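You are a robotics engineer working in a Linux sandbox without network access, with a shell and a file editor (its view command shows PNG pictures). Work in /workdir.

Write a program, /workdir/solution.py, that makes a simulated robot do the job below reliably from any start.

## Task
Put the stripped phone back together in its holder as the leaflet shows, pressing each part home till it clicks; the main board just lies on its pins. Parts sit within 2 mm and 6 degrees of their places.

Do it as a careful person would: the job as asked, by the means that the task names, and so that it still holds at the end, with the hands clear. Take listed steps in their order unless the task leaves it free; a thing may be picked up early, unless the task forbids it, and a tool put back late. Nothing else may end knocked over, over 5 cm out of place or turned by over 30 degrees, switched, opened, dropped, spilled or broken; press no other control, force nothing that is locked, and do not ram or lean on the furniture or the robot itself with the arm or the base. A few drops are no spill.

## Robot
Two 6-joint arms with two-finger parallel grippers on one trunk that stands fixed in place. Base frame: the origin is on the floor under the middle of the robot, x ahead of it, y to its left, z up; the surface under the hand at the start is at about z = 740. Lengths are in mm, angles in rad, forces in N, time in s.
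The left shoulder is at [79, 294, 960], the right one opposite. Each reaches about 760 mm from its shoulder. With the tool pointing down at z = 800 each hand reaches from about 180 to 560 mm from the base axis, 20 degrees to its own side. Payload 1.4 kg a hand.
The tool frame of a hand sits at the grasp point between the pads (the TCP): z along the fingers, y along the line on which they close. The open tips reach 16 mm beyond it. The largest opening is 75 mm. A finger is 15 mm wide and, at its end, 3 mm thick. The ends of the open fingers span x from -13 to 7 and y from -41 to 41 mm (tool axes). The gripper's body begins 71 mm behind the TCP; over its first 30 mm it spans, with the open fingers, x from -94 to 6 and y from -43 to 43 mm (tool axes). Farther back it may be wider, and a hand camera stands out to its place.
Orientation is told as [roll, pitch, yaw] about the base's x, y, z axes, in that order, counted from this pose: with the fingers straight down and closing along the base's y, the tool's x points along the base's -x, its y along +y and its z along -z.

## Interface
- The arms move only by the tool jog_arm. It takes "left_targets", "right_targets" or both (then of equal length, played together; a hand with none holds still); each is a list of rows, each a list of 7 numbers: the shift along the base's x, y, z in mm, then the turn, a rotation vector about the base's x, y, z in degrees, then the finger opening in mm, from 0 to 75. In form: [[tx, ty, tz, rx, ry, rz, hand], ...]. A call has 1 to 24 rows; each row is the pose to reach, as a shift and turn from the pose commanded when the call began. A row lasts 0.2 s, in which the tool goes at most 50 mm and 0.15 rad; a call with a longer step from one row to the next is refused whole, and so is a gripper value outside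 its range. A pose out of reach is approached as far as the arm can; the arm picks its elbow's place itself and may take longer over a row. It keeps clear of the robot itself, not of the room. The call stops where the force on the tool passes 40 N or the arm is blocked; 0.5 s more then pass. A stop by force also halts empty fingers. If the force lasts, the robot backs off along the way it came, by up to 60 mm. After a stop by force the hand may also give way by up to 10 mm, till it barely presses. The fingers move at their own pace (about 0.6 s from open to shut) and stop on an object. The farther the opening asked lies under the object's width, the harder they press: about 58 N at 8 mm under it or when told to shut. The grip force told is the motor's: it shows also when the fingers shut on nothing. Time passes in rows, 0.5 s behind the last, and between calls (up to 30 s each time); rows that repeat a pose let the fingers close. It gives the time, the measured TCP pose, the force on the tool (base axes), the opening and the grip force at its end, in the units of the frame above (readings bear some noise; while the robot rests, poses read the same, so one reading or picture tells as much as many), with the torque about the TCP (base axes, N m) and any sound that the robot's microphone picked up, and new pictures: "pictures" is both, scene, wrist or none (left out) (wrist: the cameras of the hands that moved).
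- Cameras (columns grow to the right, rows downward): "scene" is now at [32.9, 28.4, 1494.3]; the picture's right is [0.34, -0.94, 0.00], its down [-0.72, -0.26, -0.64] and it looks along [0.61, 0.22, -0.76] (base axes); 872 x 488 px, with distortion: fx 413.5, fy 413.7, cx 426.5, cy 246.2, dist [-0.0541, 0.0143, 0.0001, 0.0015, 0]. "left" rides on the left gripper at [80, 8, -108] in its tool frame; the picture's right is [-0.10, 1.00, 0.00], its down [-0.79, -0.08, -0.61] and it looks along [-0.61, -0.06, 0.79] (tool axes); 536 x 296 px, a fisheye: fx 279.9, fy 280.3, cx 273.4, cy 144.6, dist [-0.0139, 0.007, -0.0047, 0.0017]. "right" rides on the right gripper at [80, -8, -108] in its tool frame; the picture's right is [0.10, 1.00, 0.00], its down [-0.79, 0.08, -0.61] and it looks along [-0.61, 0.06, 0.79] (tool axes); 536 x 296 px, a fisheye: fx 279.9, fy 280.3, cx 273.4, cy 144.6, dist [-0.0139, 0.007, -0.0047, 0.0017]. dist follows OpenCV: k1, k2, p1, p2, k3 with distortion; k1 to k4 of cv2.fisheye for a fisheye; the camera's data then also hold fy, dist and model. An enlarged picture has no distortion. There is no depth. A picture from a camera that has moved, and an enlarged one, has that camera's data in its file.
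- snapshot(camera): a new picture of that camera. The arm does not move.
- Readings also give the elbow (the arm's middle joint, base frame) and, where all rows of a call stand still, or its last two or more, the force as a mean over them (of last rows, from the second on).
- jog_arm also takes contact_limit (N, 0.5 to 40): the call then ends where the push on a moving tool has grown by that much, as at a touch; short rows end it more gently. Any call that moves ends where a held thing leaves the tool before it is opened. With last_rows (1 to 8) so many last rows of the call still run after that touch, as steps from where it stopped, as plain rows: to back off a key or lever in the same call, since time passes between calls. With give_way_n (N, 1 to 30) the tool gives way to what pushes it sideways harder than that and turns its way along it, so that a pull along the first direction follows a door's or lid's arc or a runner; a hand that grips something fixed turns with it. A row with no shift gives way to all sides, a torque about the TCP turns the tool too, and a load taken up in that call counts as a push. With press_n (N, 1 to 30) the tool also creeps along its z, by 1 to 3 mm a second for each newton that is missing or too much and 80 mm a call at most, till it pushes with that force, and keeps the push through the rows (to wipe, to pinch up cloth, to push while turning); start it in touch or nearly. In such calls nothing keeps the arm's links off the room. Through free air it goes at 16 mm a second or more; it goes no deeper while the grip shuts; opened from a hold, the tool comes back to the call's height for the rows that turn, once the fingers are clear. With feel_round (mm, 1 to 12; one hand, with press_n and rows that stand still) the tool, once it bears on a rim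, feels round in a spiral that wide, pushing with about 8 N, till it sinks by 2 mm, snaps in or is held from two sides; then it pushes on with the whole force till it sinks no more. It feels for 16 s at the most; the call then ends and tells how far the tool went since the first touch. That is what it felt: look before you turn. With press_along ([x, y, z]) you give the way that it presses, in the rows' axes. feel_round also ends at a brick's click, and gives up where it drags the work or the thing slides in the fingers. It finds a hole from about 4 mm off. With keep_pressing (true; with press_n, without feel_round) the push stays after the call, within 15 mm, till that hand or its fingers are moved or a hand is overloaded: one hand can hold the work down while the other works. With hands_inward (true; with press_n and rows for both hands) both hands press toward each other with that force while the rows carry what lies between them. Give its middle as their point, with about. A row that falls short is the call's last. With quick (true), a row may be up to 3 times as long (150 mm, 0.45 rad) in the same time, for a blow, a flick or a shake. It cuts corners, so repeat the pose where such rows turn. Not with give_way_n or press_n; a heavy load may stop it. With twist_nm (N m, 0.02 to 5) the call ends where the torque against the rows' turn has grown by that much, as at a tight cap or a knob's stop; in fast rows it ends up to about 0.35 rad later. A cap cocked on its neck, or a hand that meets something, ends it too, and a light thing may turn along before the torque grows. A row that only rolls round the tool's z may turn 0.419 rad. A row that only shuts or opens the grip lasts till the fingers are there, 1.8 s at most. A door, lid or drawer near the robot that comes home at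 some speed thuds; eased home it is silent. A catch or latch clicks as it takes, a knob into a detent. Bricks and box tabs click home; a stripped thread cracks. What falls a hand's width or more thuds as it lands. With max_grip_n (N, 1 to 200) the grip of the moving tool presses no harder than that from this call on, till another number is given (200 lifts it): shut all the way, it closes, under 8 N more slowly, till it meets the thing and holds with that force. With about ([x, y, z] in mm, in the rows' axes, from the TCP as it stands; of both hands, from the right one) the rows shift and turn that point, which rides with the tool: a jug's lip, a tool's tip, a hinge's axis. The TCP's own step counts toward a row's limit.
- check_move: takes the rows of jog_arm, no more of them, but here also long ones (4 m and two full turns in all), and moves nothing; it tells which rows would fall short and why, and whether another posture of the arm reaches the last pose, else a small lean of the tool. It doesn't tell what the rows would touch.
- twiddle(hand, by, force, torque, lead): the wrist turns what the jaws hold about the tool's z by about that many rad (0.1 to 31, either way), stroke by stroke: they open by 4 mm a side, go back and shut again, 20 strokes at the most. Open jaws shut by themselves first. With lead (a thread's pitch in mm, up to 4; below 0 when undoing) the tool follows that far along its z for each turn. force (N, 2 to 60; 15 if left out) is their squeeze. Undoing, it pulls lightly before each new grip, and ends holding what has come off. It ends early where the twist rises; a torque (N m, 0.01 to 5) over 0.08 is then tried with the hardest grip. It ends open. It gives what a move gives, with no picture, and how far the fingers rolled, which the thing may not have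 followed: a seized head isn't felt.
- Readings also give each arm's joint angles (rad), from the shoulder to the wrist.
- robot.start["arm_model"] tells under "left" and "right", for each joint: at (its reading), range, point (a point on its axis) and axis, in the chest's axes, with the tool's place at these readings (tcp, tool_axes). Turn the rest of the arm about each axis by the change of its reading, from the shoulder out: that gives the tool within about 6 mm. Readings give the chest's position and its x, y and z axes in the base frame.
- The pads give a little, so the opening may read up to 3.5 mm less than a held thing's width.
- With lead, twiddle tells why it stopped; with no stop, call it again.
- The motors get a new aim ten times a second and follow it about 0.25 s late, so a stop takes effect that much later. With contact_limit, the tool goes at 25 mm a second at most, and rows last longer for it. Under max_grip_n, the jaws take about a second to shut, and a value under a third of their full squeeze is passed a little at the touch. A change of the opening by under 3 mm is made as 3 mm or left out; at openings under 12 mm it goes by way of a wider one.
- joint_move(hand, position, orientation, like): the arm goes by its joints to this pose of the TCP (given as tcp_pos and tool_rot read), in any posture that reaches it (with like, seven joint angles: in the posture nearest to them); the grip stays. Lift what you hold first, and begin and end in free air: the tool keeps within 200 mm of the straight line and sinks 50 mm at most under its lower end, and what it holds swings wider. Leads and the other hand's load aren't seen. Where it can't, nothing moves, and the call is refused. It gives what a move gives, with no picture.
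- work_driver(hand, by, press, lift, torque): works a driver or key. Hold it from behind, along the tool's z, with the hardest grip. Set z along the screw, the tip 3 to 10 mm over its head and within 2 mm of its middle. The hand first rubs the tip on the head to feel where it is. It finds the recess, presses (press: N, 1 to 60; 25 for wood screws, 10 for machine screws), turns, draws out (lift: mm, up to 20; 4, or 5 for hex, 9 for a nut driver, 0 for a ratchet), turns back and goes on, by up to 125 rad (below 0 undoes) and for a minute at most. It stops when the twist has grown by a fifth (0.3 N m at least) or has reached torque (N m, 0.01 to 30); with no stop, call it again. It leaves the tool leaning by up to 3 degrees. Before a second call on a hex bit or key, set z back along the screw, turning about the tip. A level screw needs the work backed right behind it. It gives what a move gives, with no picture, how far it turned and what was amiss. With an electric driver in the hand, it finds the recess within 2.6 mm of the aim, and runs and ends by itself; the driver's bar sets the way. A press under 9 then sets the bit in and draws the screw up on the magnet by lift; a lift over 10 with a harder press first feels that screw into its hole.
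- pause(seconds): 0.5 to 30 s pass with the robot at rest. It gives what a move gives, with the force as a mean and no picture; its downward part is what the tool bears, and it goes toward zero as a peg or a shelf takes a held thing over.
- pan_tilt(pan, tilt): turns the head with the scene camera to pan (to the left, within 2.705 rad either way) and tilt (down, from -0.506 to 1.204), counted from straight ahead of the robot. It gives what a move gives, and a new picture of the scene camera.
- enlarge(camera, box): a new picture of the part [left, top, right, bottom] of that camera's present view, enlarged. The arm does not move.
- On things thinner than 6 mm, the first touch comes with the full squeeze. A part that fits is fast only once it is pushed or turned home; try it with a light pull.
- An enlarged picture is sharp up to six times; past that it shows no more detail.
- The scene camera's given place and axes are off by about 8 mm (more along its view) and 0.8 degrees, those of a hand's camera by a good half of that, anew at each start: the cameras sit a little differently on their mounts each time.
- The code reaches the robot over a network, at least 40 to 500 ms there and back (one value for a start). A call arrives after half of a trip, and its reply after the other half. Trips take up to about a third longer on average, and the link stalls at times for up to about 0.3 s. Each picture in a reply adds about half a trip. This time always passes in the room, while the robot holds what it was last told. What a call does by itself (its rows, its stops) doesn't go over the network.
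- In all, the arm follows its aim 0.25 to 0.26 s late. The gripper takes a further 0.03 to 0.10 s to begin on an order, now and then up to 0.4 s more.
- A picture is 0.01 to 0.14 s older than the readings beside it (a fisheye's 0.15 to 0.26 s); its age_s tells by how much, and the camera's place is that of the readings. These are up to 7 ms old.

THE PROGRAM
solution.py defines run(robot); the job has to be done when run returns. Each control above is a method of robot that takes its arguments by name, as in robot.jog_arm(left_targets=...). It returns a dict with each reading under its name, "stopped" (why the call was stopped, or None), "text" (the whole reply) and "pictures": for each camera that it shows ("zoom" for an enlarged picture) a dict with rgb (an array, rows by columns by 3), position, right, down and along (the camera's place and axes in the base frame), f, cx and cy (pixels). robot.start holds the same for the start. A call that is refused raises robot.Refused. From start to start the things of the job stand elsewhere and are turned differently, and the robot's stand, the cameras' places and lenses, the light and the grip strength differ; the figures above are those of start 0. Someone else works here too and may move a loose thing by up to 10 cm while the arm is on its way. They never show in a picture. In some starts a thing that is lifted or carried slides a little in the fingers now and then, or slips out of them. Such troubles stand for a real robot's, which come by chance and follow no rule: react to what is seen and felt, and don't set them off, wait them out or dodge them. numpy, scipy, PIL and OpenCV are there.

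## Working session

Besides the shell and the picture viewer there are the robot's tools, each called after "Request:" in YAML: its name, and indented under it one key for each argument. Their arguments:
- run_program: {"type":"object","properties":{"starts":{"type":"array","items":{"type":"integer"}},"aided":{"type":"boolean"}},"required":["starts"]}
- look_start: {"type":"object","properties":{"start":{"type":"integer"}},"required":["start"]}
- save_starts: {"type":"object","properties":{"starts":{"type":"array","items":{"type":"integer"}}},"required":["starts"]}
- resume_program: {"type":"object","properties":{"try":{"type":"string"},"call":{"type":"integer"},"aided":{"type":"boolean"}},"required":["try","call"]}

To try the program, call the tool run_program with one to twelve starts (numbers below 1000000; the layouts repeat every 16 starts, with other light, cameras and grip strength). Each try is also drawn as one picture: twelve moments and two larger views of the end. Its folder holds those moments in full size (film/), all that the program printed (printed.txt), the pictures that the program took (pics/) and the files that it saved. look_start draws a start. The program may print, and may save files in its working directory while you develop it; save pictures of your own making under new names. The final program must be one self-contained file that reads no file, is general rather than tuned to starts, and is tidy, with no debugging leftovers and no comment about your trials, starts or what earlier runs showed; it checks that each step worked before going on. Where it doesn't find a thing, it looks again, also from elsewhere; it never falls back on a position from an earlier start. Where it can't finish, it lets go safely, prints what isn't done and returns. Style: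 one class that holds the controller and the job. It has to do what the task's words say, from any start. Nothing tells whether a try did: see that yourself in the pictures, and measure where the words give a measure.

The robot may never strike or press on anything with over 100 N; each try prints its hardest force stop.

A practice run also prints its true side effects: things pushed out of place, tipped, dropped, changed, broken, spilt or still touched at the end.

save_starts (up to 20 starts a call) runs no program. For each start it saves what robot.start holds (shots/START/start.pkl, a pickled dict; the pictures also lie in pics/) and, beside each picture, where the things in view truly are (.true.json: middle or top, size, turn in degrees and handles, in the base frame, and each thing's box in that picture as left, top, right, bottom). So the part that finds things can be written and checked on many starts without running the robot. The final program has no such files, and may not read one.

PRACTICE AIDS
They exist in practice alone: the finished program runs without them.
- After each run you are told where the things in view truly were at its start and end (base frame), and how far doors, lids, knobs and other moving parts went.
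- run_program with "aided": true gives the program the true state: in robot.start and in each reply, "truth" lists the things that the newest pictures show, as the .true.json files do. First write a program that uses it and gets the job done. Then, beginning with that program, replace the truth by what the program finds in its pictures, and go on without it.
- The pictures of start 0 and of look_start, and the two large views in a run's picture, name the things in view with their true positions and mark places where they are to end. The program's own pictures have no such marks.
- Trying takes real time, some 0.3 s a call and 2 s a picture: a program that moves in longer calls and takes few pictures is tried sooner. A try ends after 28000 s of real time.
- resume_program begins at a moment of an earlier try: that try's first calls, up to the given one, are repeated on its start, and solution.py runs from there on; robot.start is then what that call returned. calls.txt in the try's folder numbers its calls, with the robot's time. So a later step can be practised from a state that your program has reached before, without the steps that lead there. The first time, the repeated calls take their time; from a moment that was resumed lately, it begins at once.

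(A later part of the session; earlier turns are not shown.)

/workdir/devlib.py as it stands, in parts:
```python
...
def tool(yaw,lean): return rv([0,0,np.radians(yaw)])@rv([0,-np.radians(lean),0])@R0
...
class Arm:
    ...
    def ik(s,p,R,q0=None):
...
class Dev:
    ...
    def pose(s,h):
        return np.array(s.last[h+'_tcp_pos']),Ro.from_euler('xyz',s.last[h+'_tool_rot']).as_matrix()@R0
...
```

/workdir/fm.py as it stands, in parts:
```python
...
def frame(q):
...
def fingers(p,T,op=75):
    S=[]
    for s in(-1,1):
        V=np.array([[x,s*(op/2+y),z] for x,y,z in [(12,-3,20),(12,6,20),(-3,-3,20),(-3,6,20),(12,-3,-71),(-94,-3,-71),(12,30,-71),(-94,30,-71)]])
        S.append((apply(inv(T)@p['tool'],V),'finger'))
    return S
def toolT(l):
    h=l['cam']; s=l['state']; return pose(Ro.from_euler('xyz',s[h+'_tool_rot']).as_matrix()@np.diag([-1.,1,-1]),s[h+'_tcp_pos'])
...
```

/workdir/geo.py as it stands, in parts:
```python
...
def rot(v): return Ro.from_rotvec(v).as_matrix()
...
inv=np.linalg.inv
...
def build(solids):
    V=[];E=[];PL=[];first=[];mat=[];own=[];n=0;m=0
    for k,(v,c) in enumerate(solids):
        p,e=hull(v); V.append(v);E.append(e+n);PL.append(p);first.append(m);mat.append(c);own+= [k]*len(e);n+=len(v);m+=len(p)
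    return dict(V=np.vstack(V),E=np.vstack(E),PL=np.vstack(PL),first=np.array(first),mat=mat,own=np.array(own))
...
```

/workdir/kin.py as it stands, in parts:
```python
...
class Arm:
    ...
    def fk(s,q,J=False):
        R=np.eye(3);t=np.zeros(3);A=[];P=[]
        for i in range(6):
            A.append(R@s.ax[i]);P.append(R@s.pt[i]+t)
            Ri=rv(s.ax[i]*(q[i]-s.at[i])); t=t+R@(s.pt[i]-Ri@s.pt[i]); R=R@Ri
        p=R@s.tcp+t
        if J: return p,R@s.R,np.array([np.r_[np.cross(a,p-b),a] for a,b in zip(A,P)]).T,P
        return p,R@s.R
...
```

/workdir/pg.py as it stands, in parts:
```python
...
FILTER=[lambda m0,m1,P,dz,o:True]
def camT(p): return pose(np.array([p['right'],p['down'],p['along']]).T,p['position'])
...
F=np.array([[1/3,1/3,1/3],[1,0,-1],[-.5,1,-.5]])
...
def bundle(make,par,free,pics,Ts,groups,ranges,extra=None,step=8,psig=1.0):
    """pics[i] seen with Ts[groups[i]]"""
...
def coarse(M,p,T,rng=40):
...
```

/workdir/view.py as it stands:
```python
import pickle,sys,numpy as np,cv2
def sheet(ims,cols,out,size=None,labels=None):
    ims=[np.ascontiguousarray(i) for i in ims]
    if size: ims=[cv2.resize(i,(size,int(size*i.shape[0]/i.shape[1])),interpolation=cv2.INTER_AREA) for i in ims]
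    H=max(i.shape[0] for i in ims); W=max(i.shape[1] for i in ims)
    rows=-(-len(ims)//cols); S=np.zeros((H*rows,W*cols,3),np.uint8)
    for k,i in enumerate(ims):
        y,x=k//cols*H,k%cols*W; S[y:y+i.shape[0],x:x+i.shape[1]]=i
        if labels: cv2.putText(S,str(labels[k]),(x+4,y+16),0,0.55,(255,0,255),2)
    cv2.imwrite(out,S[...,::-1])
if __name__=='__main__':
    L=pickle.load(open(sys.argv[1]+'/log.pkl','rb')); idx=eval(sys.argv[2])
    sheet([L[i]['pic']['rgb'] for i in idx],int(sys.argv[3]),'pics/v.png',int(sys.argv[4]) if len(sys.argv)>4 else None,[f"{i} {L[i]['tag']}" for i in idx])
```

```bash
cd /workdir; cat >> pg.py <<'EOF'
import glob
def loadrun(run):
    L=pickle.load(open(run+'/log.pkl','rb')); F=sorted(glob.glob(run+'/pics/*_zoom.png'),key=lambda f:int(f.split('/')[-1].split('_')[0]))
    for l in L:
        if 'n' in l: l['file']=F[l['n']]
    return L
def loadpic(f):
    p={k:(np.array(v) if isinstance(v,list) else v) for k,v in json.load(open(f[:-4]+'.json')).items()}; p['rgb']=cv2.imread(f)[...,::-1].copy(); return p
EOF
cat > fm5.py <<'EOF'
from fm import *
import pg
par,_=pickle.load(open('fm3.pkl','rb'))
exec(open('fm3.py').read().split("def frame2")[1].split("pics=")[0].join(["def frame2",""]))
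par.update(camx=-15,camy=52,camw=18.6,camh=16.6,earx=13,eary=54.5,scamy=46.3,seary=51.3,pinky=28.7,rl=124,rh=2.8)
def has(m0,m1,*n): return np.isin(m0,n)|np.isin(m1,n)
def steep(P,o): d=o-P; return d[:,2]/np.linalg.norm(d,axis=1)>0.9
def junction(m0,m1,P,dz,o): return (dz<0.5)&~has(m0,m1,'orange')&~steep(P,o)&((np.abs(P[:,2]-par['zf'])<0.45)|(P[:,2]<0.1)|(has(m0,m1,'metal')&(P[:,2]<14)))
pg.FILTER[0]=lambda m0,m1,P,dz,o:~junction(m0,m1,P,dz,o)
TF=pose(rot([0,0,-np.pi/2]),[530,-25,746])
fing=lambda p,T:fingers(p,T,p['op'])
if __name__=='__main__':
    pics=[];Ts=[]
    for run in ['runs/006_start0','runs/006_start3']:
        for l in loadrun(run):
            if l['tag']!='geo': continue
            p=loadpic(l['file']); p['tool']=inv(camT(p))@toolT(l); p['op']=l['state']['right_opening']; p['q']=l['q']
            T=inv(camT(p))@TF; T=coarse(build(frame(par)+fing(p,T)),p,T,50); T=coarse(build(frame(par)+fing(p,T)),p,T,6)
            pics.append(p);Ts.append(T)
    p2,Ts=bundle(frame2,par,[],pics,Ts,range(len(Ts)),[6,4,4,3],fing,step=6)
    free=[k for k in par if k not in ['bw','bl','zbody','rt','rc','rch','wv','bv','wc','pr2']]
    p2,Ts=bundle(frame2,par,free,pics,Ts,range(len(Ts)),[3,3,3,2],fing,step=6); par.update(p2)
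    pickle.dump((par,Ts),open('fm5.pkl','wb'))
    for T,p in zip(Ts,pics):
        W=camT(p)@T; print(p['q'],W[:3,3]-[530,-25,746],np.degrees(Ro.from_matrix(W[:3,:3]@rot([0,0,np.pi/2])).as_rotvec()))
EOF
time python3 fm5.py
```

```text
rng 6 n 25022 med 0.259
rng 4 n 26133 med 0.232
rng 4 n 26107 med 0.232
rng 3 n 25869 med 0.217

rng 3 n 25865 med 0.128
rng 3 n 27358 med 0.14
rng 3 n 26874 med 0.139
rng 2 n 30099 med 0.13
zb=10.43(0.18), zf=28.22(0.17), zc=26.49(0.18), cw=31.26(0.05), cy0=64.19(0.03), cy1=75.95(0.03), rw=51.71(0.02), rl=123.74(0.04), rh=1.95(0.03), wh=2.42(0.04), wt=1.11(0.01), bh=2.79(0.02), camx=-15.04(0.02), camy=51.25(0.03), camw=18.56(0.04), camh=16.61(0.04), earx=12.98(0.03), eary=53.74(0.03), earw=20.51(0.06), earh=11.61(0.04), batx=-0.03(0.01), baty=-12.83(0.02), batw=44.60(0.02), bath=52.64(0.02), motx=-17.45(0.02), moty=-51.90(0.02), motw=12.56(0.02), moth=12.58(0.03), portx=0.02(0.02), porty=-51.91(0.02), portw=16.60(0.03), porth=15.56(0.03), spkx=17.47(0.02), spky=-50.91(0.03), spkw=14.60(0.03), spkh=17.59(0.03), pinkx=-0.03(0.03), pinky=28.43(0.04), pinkw=11.97(0.05), pinkh=11.75(0.06), pinkz=2.15(0.07), scamy=45.68(0.03), scamw=14.20(0.09), seary=50.70(0.03), searw=16.27(0.13), sbaty=10.79(0.02), sbatw=20.26(0.07), sporty=-46.83(0.02), sportw=12.19(0.05), sspky=-44.83(0.02), sspkw=10.19(0.06), sh=3.27(0.01), blx=20.64(0.02), bly=29.05(0.04), blw=6.39(0.04), blh=18.38(0.07), blz=2.45(0.07), p1x=-20.12(0.09), p1y=34.46(0.12), p2x=20.06(0.06), p2y=25.22(0.16), pr=1.28(0.05), pz1=5.43(0.74), pz2=7.66(0.74)
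[0.3  1.   1.06 0.9  1.09 1.91] [4.81 3.85 0.49] [ 0.89 -0.02  0.37]
[0.3  1.01 1.06 0.91 1.09 1.91] [4.93 3.73 0.33] [ 0.83 -0.17  0.4 ]
[0.33 0.91 1.34 0.75 1.09 1.94] [5.51 3.71 1.33] [ 0.89 -0.16  0.34]
[0.33 0.9  1.35 0.74 1.09 1.95] [5.53 3.64 1.31] [ 0.88 -0.18  0.36]
[0.36 0.79 1.53 0.67 1.1  1.97] [5.28 3.58 0.97] [ 0.79 -0.18  0.35]
[0.36 0.79 1.53 0.67 1.1  1.97] [5.25 3.49 0.93] [ 0.78 -0.12  0.39]
[0.42 1.   0.95 1.08 1.22 1.85] [4.6  4.24 0.28] [0.82 0.14 0.47]
[0.42 1.   0.95 1.08 1.22 1.85] [4.61 4.13 0.13] [ 0.66 -0.09  0.57]
[0.2  0.95 1.35 0.68 0.82 1.85] [7.2  1.41 1.56] [ 0.61 -0.26  0.02]
[0.2  0.95 1.35 0.68 0.82 1.85] [6.89 1.27 1.36] [ 0.63 -0.3  -0.02]
[0.48 1.1  0.63 1.39 1.56 1.54] [3.7  4.23 0.87] [0.5  0.44 0.55]
[0.48 1.11 0.62 1.39 1.56 1.54] [3.96 4.52 0.86] [0.53 0.36 0.55]
[0.58 0.92 1.01 0.95 1.75 0.57] [2.49 8.18 3.38] [-0.06  0.36  0.42]
[0.58 0.92 1.01 0.95 1.75 0.56] [2.3  8.29 3.36] [-0.07  0.42  0.41]
[0.57 0.93 1.02 0.76 1.83 0.51] [4.58 5.14 2.96] [-0.11  0.28 -0.11]
[0.57 0.93 1.02 0.76 1.83 0.51] [4.55 5.17 2.98] [-0.1   0.27 -0.11]
[0.57 0.93 1.02 0.86 1.77 0.54] [2.11 7.16 1.52] [-0.06  0.62  0.16]
[0.58 0.93 1.02 0.86 1.77 0.54] [2.15 7.77 1.97] [-0.08  0.62  0.23]
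[ 0.58  0.84  1.21  0.82  1.43 -0.43] [-3.11  8.41  3.3 ] [-0.21  0.28  0.41]
[ 0.58  0.84  1.21  0.82  1.43 -0.44] [-3.24  7.24  3.72] [0.56 0.7  0.74]
[ 0.53  0.96  0.93  0.99  1.21 -0.99] [-3.82  3.61  2.26] [-0.16  0.12  0.09]
[ 0.53  0.97  0.93  1.    1.21 -1.  ] [-3.93  3.66  2.51] [-0.16  0.11  0.1 ]
[0.57 0.98 0.76 1.23 1.66 0.56] [0.75 7.97 1.15] [-0.09  0.68  0.35]
[0.57 0.98 0.77 1.23 1.65 0.56] [0.94 7.94 1.33] [-0.08  0.49  0.37]
[0.43 0.72 1.53 0.79 1.27 2.01] [7.03 0.88 1.98] [ 0.86 -0.45  0.02]
[0.43 0.71 1.53 0.79 1.27 2.01] [6.76 1.   1.32] [ 0.85 -0.13  0.07]
[0.31 1.01 1.06 0.91 1.1  1.91] [ 1.53  9.75 -6.2 ] [ 1.8  -2.77  0.73]
[0.31 1.02 1.04 0.91 1.09 1.91] [ 1.67  9.51 -6.25] [ 1.72 -2.86  0.72]
[0.33 0.9  1.35 0.74 1.09 1.94] [ 0.29  9.77 -3.13] [ 1.87 -2.77  0.7 ]
[0.33 0.9  1.35 0.74 1.09 1.94] [ 0.25  9.95 -2.88] [ 1.86 -2.73  0.72]
[0.36 0.8  1.51 0.68 1.1  1.97] [-0.06 10.47 -1.9 ] [ 1.9  -2.65  0.71]
[0.36 0.8  1.52 0.67 1.1  1.98] [ 0.09 10.31 -1.97] [ 1.89 -2.62  0.74]
[0.42 1.   0.96 1.08 1.22 1.85] [ 1.87 10.39 -6.37] [ 1.98 -2.24  0.81]
[0.42 1.   0.95 1.08 1.22 1.85] [ 2.43 10.22 -6.38] [ 2.02 -2.42  0.84]
[0.2  0.96 1.34 0.7  0.83 1.84] [ 1.74  7.97 -3.11] [ 1.37 -3.14  0.4 ]
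[0.2  0.95 1.34 0.69 0.83 1.84] [ 1.63  7.97 -3.24] [ 1.35 -3.08  0.4 ]
[0.48 1.1  0.64 1.38 1.55 1.54] [ 5.51  6.82 -5.54] [ 1.68 -1.71  0.67]
[0.48 1.1  0.64 1.38 1.56 1.54] [ 5.39  7.06 -5.14] [ 1.69 -1.76  0.72]
[0.58 0.93 1.   0.96 1.75 0.57] [12.84 12.67  0.63] [ 1.29 -2.25  0.56]
[0.58 0.93 1.01 0.95 1.75 0.57] [12.62 12.59  0.44] [ 1.32 -2.13  0.52]
[0.57 0.93 1.01 0.76 1.83 0.51] [15.78  8.94  1.4 ] [ 1.2  -2.35 -0.04]
[0.57 0.93 1.01 0.76 1.83 0.51] [16.08  8.95  1.36] [ 1.2  -2.32 -0.03]
[0.57 0.93 1.01 0.85 1.77 0.53] [13.18 11.56 -0.8 ] [ 1.44 -1.97  0.21]
[0.57 0.93 1.02 0.86 1.77 0.54] [13.29 10.98 -1.03] [ 1.4  -1.94  0.19]
[ 0.58  0.84  1.2   0.82  1.43 -0.43] [ 8.85 22.02  1.32] [ 2.21 -2.41  0.52]
[ 0.57  0.84  1.21  0.82  1.43 -0.44] [ 8.96 21.26  2.13] [ 1.62 -2.65  0.41]
[ 0.53  0.96  0.94  0.99  1.21 -0.99] [ 4.32 16.5   4.07] [ 3.55 -2.5   0.61]
[ 0.53  0.96  0.93  0.99  1.21 -0.99] [ 5.48 19.54 -0.42] [ 6.52 -2.08  1.08]
[0.56 0.98 0.77 1.22 1.65 0.56] [12.19 13.81 -2.71] [ 1.27 -1.99  0.49]
[0.57 0.98 0.77 1.22 1.65 0.56] [12.11 13.74 -2.91] [ 1.28 -2.15  0.52]
[0.43 0.72 1.52 0.79 1.27 2.01] [ 2.88  7.19 -1.15] [ 2.21 -2.3   0.13]
[0.43 0.72 1.52 0.79 1.27 2.01] [ 2.46  7.09 -1.51] [ 2.17 -2.21  0.3 ]
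real	0m55.257s
user	1m23.210s
sys	0m2.327s
```

```bash
cd /workdir
cat > id1.py <<'EOF'
from fm5 import *
from kin import Arm
import matplotlib
EOF
python3 -c "import matplotlib" ; cat > plot.py <<'EOF'
import numpy as np,cv2
COLS=[(200,0,0),(0,140,0),(0,0,220),(200,120,0),(150,0,180),(0,150,150)]
def plot(series,title='',W=560,H=300,line=True):
    im=np.full((H,W,3),255,np.uint8); X=np.concatenate([s[0] for s in series]);Y=np.concatenate([s[1] for s in series])
    x0,x1,y0,y1=X.min(),X.max()+1e-9,Y.min(),Y.max()+1e-9
    f=lambda x,y:(int(45+(x-x0)/(x1-x0)*(W-55)),int(H-18-(y-y0)/(y1-y0)*(H-38)))
    for k in range(5):
        y=y0+(y1-y0)*k/4; cv2.line(im,f(x0,y),f(x1,y),(225,225,225)); cv2.putText(im,f'{y:.3g}',(0,f(x0,y)[1]+3),0,.38,(0,0,0))
        x=x0+(x1-x0)*k/4; cv2.putText(im,f'{x:.3g}',(f(x,y0)[0]-15,H-3),0,.38,(0,0,0))
    for (x,y),c in zip(series,COLS*5):
        P=[f(a,b) for a,b in zip(x,y)]
        for p in P: cv2.circle(im,p,2,c,-1)
        if line: cv2.polylines(im,[np.array(P)],False,c,1,cv2.LINE_AA)
    cv2.putText(im,title,(50,13),0,.45,(0,0,0)); return im
EOF
cat > id1.py <<'EOF'
from fm5 import *
from kin import Arm
from plot import plot
par,_=pickle.load(open('fm5.pkl','rb'))
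out={}
for st in [0,3]:
    A=Arm(pickle.load(open(f'shots/{st}/start.pkl','rb'))['arm_model']['right']); C=None
    L=[l for l in loadrun(f'runs/006_start{st}') if l['tag']!='geo']
    for l in L:
        if 'n' not in l: continue
        p=loadpic(l['file']); p['tool']=inv(camT(p))@toolT(l); p['op']=75
        if C is None: T=inv(camT(p))@TF; T=coarse(build(frame(par)+fing(p,T)),p,T,70); T=coarse(build(frame(par)+fing(p,T)),p,T,6)
        else: T=coarse(build(frame(par)+fing(p,inv(camT(p))@C)),p,inv(camT(p))@C,10)
        import io,contextlib
        with contextlib.redirect_stdout(io.StringIO()): _,(T,)=bundle(frame,par,[],[p],[T],[0],[6,4,3,2],fing)
        C=camT(p)@T; Tt=TF@inv(T)@p['tool']; l['true']=Tt; l['qt']=A.ik(Tt[:3,3],Tt[:3,:3],l['q'])[0]
    out[st]=L
pickle.dump(out,open('id1.pkl','wb'))
EOF
time python3 id1.py; cat > id2.py <<'EOF'
import pickle,numpy as np
from plot import plot
from view import sheet
out=pickle.load(open('id1.pkl','rb')); ims=[]
for j in range(6):
  for st in [0,3]:
    L=[l for l in out[st] if l['tag']==f'j{j}']; c0=L[0]['qc'][j]; k=np.arange(len(L)); kk=np.array([i for i in k if 'qt' in L[i]])
    q=np.array([l['q'][j]-c0 for l in L])*1e3; qt=np.array([L[i]['qt'][j]-c0 for i in kk])*1e3; qt+=(q[kk]-qt).mean()
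    ims.append(plot([(k,np.array([l['qc'][j]-c0 for l in L])*1e3),(k,q),(kk,qt)],f'start {st} j{j} cmd red, read green, true blue (mrad)',640,230))
sheet(ims,2,'pics/v.png')
EOF
python3 id2.py
```

```text
Traceback (most recent call last):
  File "<string>", line 1, in <module>
    import matplotlib
ModuleNotFoundError: No module named 'matplotlib'

real	1m15.948s
user	2m16.429s
sys	0m0.727s
```

View /workdir/pics/v.png

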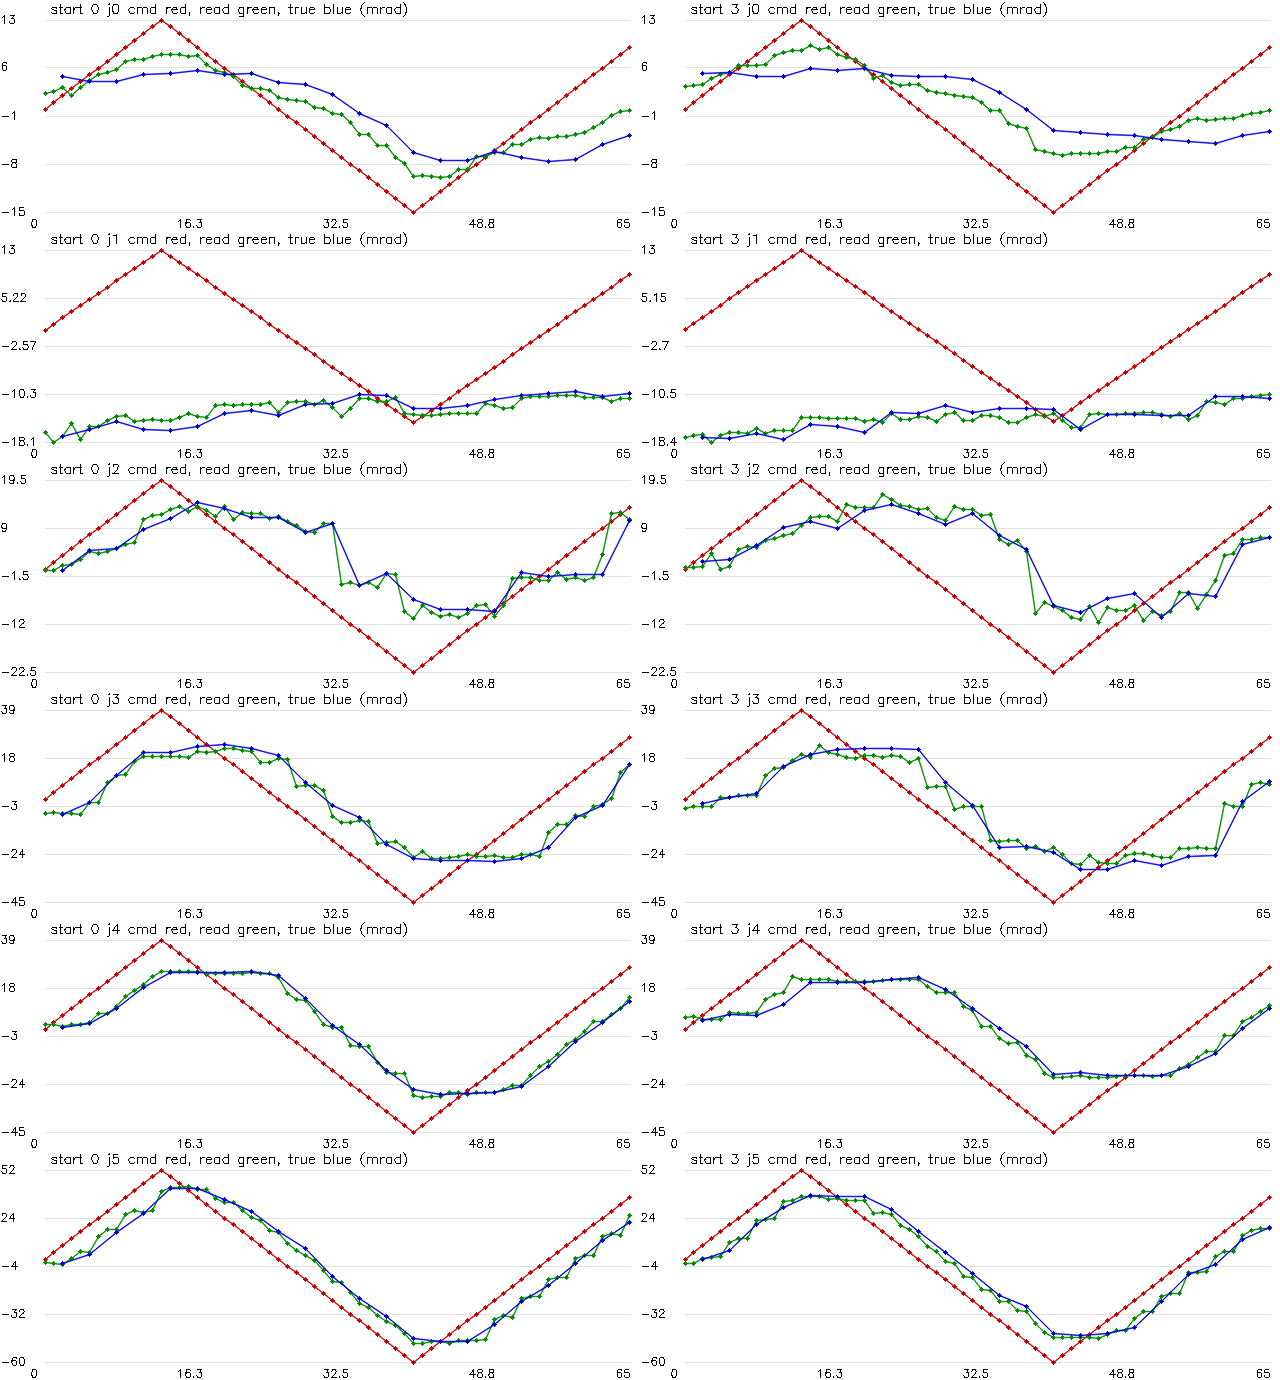

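```bash
cd /workdir; cat > id3.py <<'EOF'
import pickle,numpy as np
from kin import *
np.set_printoptions(precision=3,suppress=True,linewidth=200)
for st in [0,3]:
    A=Arm(pickle.load(open(f'shots/{st}/start.pkl','rb'))['arm_model']['right'])
    L=pickle.load(open(f'runs/006_start{st}/log.pkl','rb')); E=[];Tq=[];tags=[]
    for l in L:
        J=A.fk(l['q'],True)[2].copy(); J[:3]/=1000; s=l['state']; Tq.append(J.T@np.r_[s['right_contact_force'],s['right_torque']]); E.append(l['qc']-l['q']); tags.append(l['tag'])
    E=np.array(E);Tq=np.array(Tq);tags=np.array(tags)
    for j in range(6):
        m=tags==f'j{j}'; c=np.polyfit(E[m,j],Tq[m,j],1); print(st,j,'K,off',c,'res',np.std(Tq[m,j]-np.polyval(c,E[m,j])).round(3),'erange',E[m,j].min().round(4),E[m,j].max().round(4),'geo',(E[tags=='geo',j][::2]*1e3).round(0))
    print(A.fk(L[-1]['q'],True)[2])
    print(np.array([np.array(l['state']['right_joint angles'])[[0,1,3,4,5,6]]-l['q'] for l in L[:26:4]]))
EOF
python3 id3.py
```

```text
0 0 K,off [-76.269   0.609] res 0.416 erange -0.0067 0.0091 geo [ 5.  7.  7.  8. -4.  4.  9. -9.  0.  1. -7.  8. -7.]
0 1 K,off [-19.071   0.13 ] res 0.41 erange -0.0021 0.0277 geo [ 33. -39. -28.  30. -37.  25. -36.   8.  26. -33.  25.  24. -35.]
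0 2 K,off [-104.722   -0.162] res 0.608 erange -0.0189 0.0093 geo [-29.  15.   5. -24.  11. -13.  13.  -1.   4.   6. -17. -11.  16.]
0 3 K,off [-23.195   0.444] res 0.362 erange -0.021 0.0219 geo [ -6. -17.  -7.  16.  -7.  13. -11. -19.  10.  -6.  11.   7. -17.]
0 4 K,off [-5.356 -0.05 ] res 0.091 erange -0.0228 0.0158 geo [-20. -10.  15.  16. -20.  11.  16.   8. -11. -14. -12.  10. -17.]
0 5 K,off [-5.836  0.005] res 0.074 erange -0.0153 0.0194 geo [ 13.  14.  13.  -8.  -7. -12. -11. -13.  11. -13. -15.  11.  12.]
[[-273.389 -113.297 -268.807 -189.236   61.599   43.965]
 [ 451.798  -39.814  -94.462  -66.499 -118.986   -1.265]
 [   0.    -496.827 -290.65   -52.893 -106.467   -0.447]
 [   0.      -0.332   -0.332   -0.332   -0.929    0.004]
 [   0.       0.943    0.943    0.943   -0.327    0.458]
 [   1.       0.      -0.      -0.      -0.173   -0.889]]
[[ 0.     0.    -0.001 -0.    -0.001 -0.001]
 [ 0.     0.002 -0.001  0.002  0.001  0.   ]
 [-0.001  0.001 -0.003  0.003 -0.    -0.001]
 [ 0.001  0.001 -0.002  0.001  0.002  0.001]
 [-0.001  0.002 -0.004  0.003 -0.001 -0.   ]
 [ 0.001 -0.    -0.001  0.    -0.    -0.   ]
 [ 0.     0.001  0.002 -0.002 -0.002  0.001]]
3 0 K,off [-39.545   0.85 ] res 0.464 erange -0.0092 0.0092 geo [ 4.  9.  8.  8. -5.  7.  7. -7.  1.  1. -6. 10. -8.]
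3 1 K,off [-2.13   0.098] res 0.391 erange -0.0012 0.0285 geo [ 28. -38. -38.  32. -43.  31. -38.   6.  23. -34.  25.  23. -36.]
3 2 K,off [-93.662  -0.085] res 0.646 erange -0.024 0.0102 geo [-27.  12.  21. -29.  23. -31.  17.   1.   8.  10. -19. -15.  20.]
3 3 K,off [-19.828   0.328] res 0.418 erange -0.0238 0.0304 geo [-10. -13. -19.  19. -22.  22. -16. -21.  18. -12.  14.  21. -22.]
3 4 K,off [-4.327 -0.052] res 0.096 erange -0.028 0.0189 geo [-23.  -8.  15.  16. -23.  19.  13.  13. -10. -14. -18.  17. -19.]
3 5 K,off [-6.803 -0.007] res 0.088 erange -0.0175 0.0183 geo [ 11.  13.  13. -14.  -1.  -9. -11. -10.  15. -14. -13.  11.   8.]
[[-273.49  -113.52  -269.052 -188.854   61.247   44.054]
 [ 450.696  -39.824  -94.388  -66.253 -118.489   -0.879]
 [   0.    -495.793 -289.513  -52.04  -107.347   -0.409]
 [   0.      -0.331   -0.331   -0.331   -0.93     0.001]
 [   0.       0.944    0.944    0.944   -0.326    0.461]
 [   1.       0.       0.       0.      -0.17    -0.887]]
[[-0.001  0.002 -0.001  0.001 -0.002  0.001]
 [ 0.     0.001 -0.002  0.004 -0.001 -0.   ]
 [ 0.001 -0.002  0.003 -0.003 -0.001  0.   ]
 [-0.     0.001  0.001  0.001 -0.001 -0.002]
 [ 0.001 -0.001  0.004 -0.002  0.002  0.   ]
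 [ 0.     0.001 -0.002  0.002 -0.002 -0.001]
 [ 0.    -0.     0.001 -0.002  0.001  0.   ]]
```

```bash
cd /workdir && ls -la && cat devlib.py
```

```text
total 3032
drwxr-xr-x  6 agent agent    4096 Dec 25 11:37 .
drwxr-xr-x 22 root  root     4096 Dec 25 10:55 ..
-rw-r--r--  1 agent agent    3133 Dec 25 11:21 devlib.py
-rw-r--r--  1 agent agent     768 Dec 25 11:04 e1.py
-rw-r--r--  1 agent agent    2040 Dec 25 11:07 e2.py
-rw-r--r--  1 agent agent    1087 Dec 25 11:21 e3.py
-rw-r--r--  1 agent agent    2502 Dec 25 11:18 fm.py
-rw-r--r--  1 agent agent    1668 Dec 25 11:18 fm0.pkl
-rw-r--r--  1 agent agent    2413 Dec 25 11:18 fm1.pkl
-rw-r--r--  1 agent agent    2765 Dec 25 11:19 fm2.pkl
-rw-r--r--  1 agent agent    1231 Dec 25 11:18 fm2.py
-rw-r--r--  1 agent agent    2765 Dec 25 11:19 fm3.pkl
-rw-r--r--  1 agent agent    2056 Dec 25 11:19 fm3.py
-rw-r--r--  1 agent agent    2035 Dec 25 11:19 fm4.py
-rw-r--r--  1 agent agent   10662 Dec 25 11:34 fm5.pkl
-rw-r--r--  1 agent agent    1604 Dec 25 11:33 fm5.py
-rw-r--r--  1 agent agent    1848 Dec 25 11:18 geo.py
-rw-r--r--  1 agent agent 2956518 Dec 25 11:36 id1.pkl
-rw-r--r--  1 agent agent     916 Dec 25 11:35 id1.py
-rw-r--r--  1 agent agent     579 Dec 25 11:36 id2.py
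-rw-r--r--  1 agent agent     925 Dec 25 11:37 id3.py
-rw-r--r--  1 agent agent    2055 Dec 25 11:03 kin.py
-rw-r--r--  1 agent agent    6646 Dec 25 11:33 pg.py
drwxr-xr-x  2 agent agent    4096 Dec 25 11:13 pics
-rw-r--r--  1 agent agent     894 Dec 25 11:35 plot.py
drwxr-xr-x  8 agent agent    4096 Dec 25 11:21 runs
drwxr-xr-x 18 agent agent    4096 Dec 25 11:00 shots
-rw-r--r--  1 agent agent    4220 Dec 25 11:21 solution.py
drwxr-xr-x  3 agent agent    4096 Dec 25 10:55 start0
-rw-r--r--  1 agent agent     837 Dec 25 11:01 t1.py
-rw-r--r--  1 agent agent    1170 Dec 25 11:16 t2.py
-rw-r--r--  1 agent agent     847 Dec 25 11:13 view.py
import numpy as np, pickle, time
from scipy.spatial.transform import Rotation as Ro
np.set_printoptions(precision=2,suppress=True,linewidth=200)
R0=np.diag([-1.,1,-1])
def rv(v): return Ro.from_rotvec(v).as_matrix()
def lg(R): return Ro.from_matrix(R).as_rotvec()
def tool(yaw,lean): return rv([0,0,np.radians(yaw)])@rv([0,-np.radians(lean),0])@R0
def rpy(R): return Ro.from_matrix(R@R0.T).as_euler('xyz')
class Arm:
    def __init__(s,m):
        k=[0,1,3,4,5,6]
        s.at=np.array(m['at'])[k]; s.rng=np.array(m['range'])[k]; s.pt=np.array(m['point'])[k]+[0,0,960]; s.ax=np.array(m['axis'])[k]
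        s.tcp=np.array(m['tcp'])+[0,0,960]; s.R=np.array(m['tool_axes']).T
    def fk(s,q,J=False):
        R=np.eye(3);t=np.zeros(3);A=[];P=[]
        for i in range(6):
            A.append(R@s.ax[i]);P.append(R@s.pt[i]+t)
            Ri=rv(s.ax[i]*(q[i]-s.at[i])); t=t+R@(s.pt[i]-Ri@s.pt[i]); R=R@Ri
        p=R@s.tcp+t
        if J: return p,R@s.R,np.array([np.r_[np.cross(a,p-b),a] for a,b in zip(A,P)]).T,P
        return p,R@s.R
    def ik(s,p,R,q0=None):
        q=s.at.copy() if q0 is None else q0.copy()
        for it in range(100):
            pp,RR,J,_=s.fk(q,True)
            e=np.r_[p-pp,Ro.from_matrix(R@RR.T).as_rotvec()*200]; J[3:]*=200
            if np.linalg.norm(e)<0.05: break
            d=np.linalg.solve(J.T@J+30*np.eye(6),J.T@e); d*=min(1,0.3/np.abs(d).max())
            q=np.clip(q+d,s.rng[:,0],s.rng[:,1])
        return q,np.linalg.norm(e)
class Dev:
    def __init__(s,robot):
        s.r=robot; s.last=robot.start; s.op={h:robot.start[h+'_opening'] for h in ('left','right')}; s.log=[]; s.npic=0
        s.A={h:Arm(robot.start['arm_model'][h]) for h in s.op}; s.qc={h:s.A[h].at.copy() for h in s.op}
    def pose(s,h):
        return np.array(s.last[h+'_tcp_pos']),Ro.from_euler('xyz',s.last[h+'_tool_rot']).as_matrix()@R0
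    def q(s,h): return s.A[h].ik(*s.pose(h),s.qc[h])[0]
    def note(s,h,tag,**kw):
        s.log.append(dict(h=h,tag=tag,qc=s.qc[h].copy(),q=s.q(h),state={k:v for k,v in s.last.items() if k not in('pictures','arm_model','text')},**kw))
    def play(s,h,qs,op=None,**kw):
        op=s.op[h] if op is None else op; s.op[h]=op
        for i in range(0,len(qs),24):
            p0,R1=s.A[h].fk(s.qc[h]); rows=[]
            for q in qs[i:i+24]:
                p,R=s.A[h].fk(q); rows.append([float(v) for v in np.r_[p-p0,np.degrees(lg(R@R1.T)),op]])
            s.last=s.r.jog_arm(**{h+'_targets':rows},**kw); s.qc[h]=q.copy()
            if s.last['stopped']: print('STOP',s.last['stopped'])
    def go(s,h,p,R,op=None,hold=1):
        q,e=s.A[h].ik(np.array(p,float),R,s.A[h].at); assert e<1 and q[2]>0.45,(p,q,e)
        q0=s.qc[h]; n=int(max(1,np.ceil(np.abs(q-q0).max()/0.06),np.ceil(np.linalg.norm(s.A[h].fk(q0)[0]-p)/25)))
        s.play(h,[q0+(q-q0)*k/n for k in range(1,n+1)]+[q]*hold,op)
    def zoom(s,cam,box,tag='',h=None):
        r=s.r.enlarge(camera=cam,box=[int(round(b)) for b in box]); z=r['pictures']['zoom']
        s.note(h or cam,tag,cam=cam,n=s.npic,truth=r.get('truth')); s.npic+=1
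        return z
    def save(s): pickle.dump(s.log,open('log.pkl','wb'))
```

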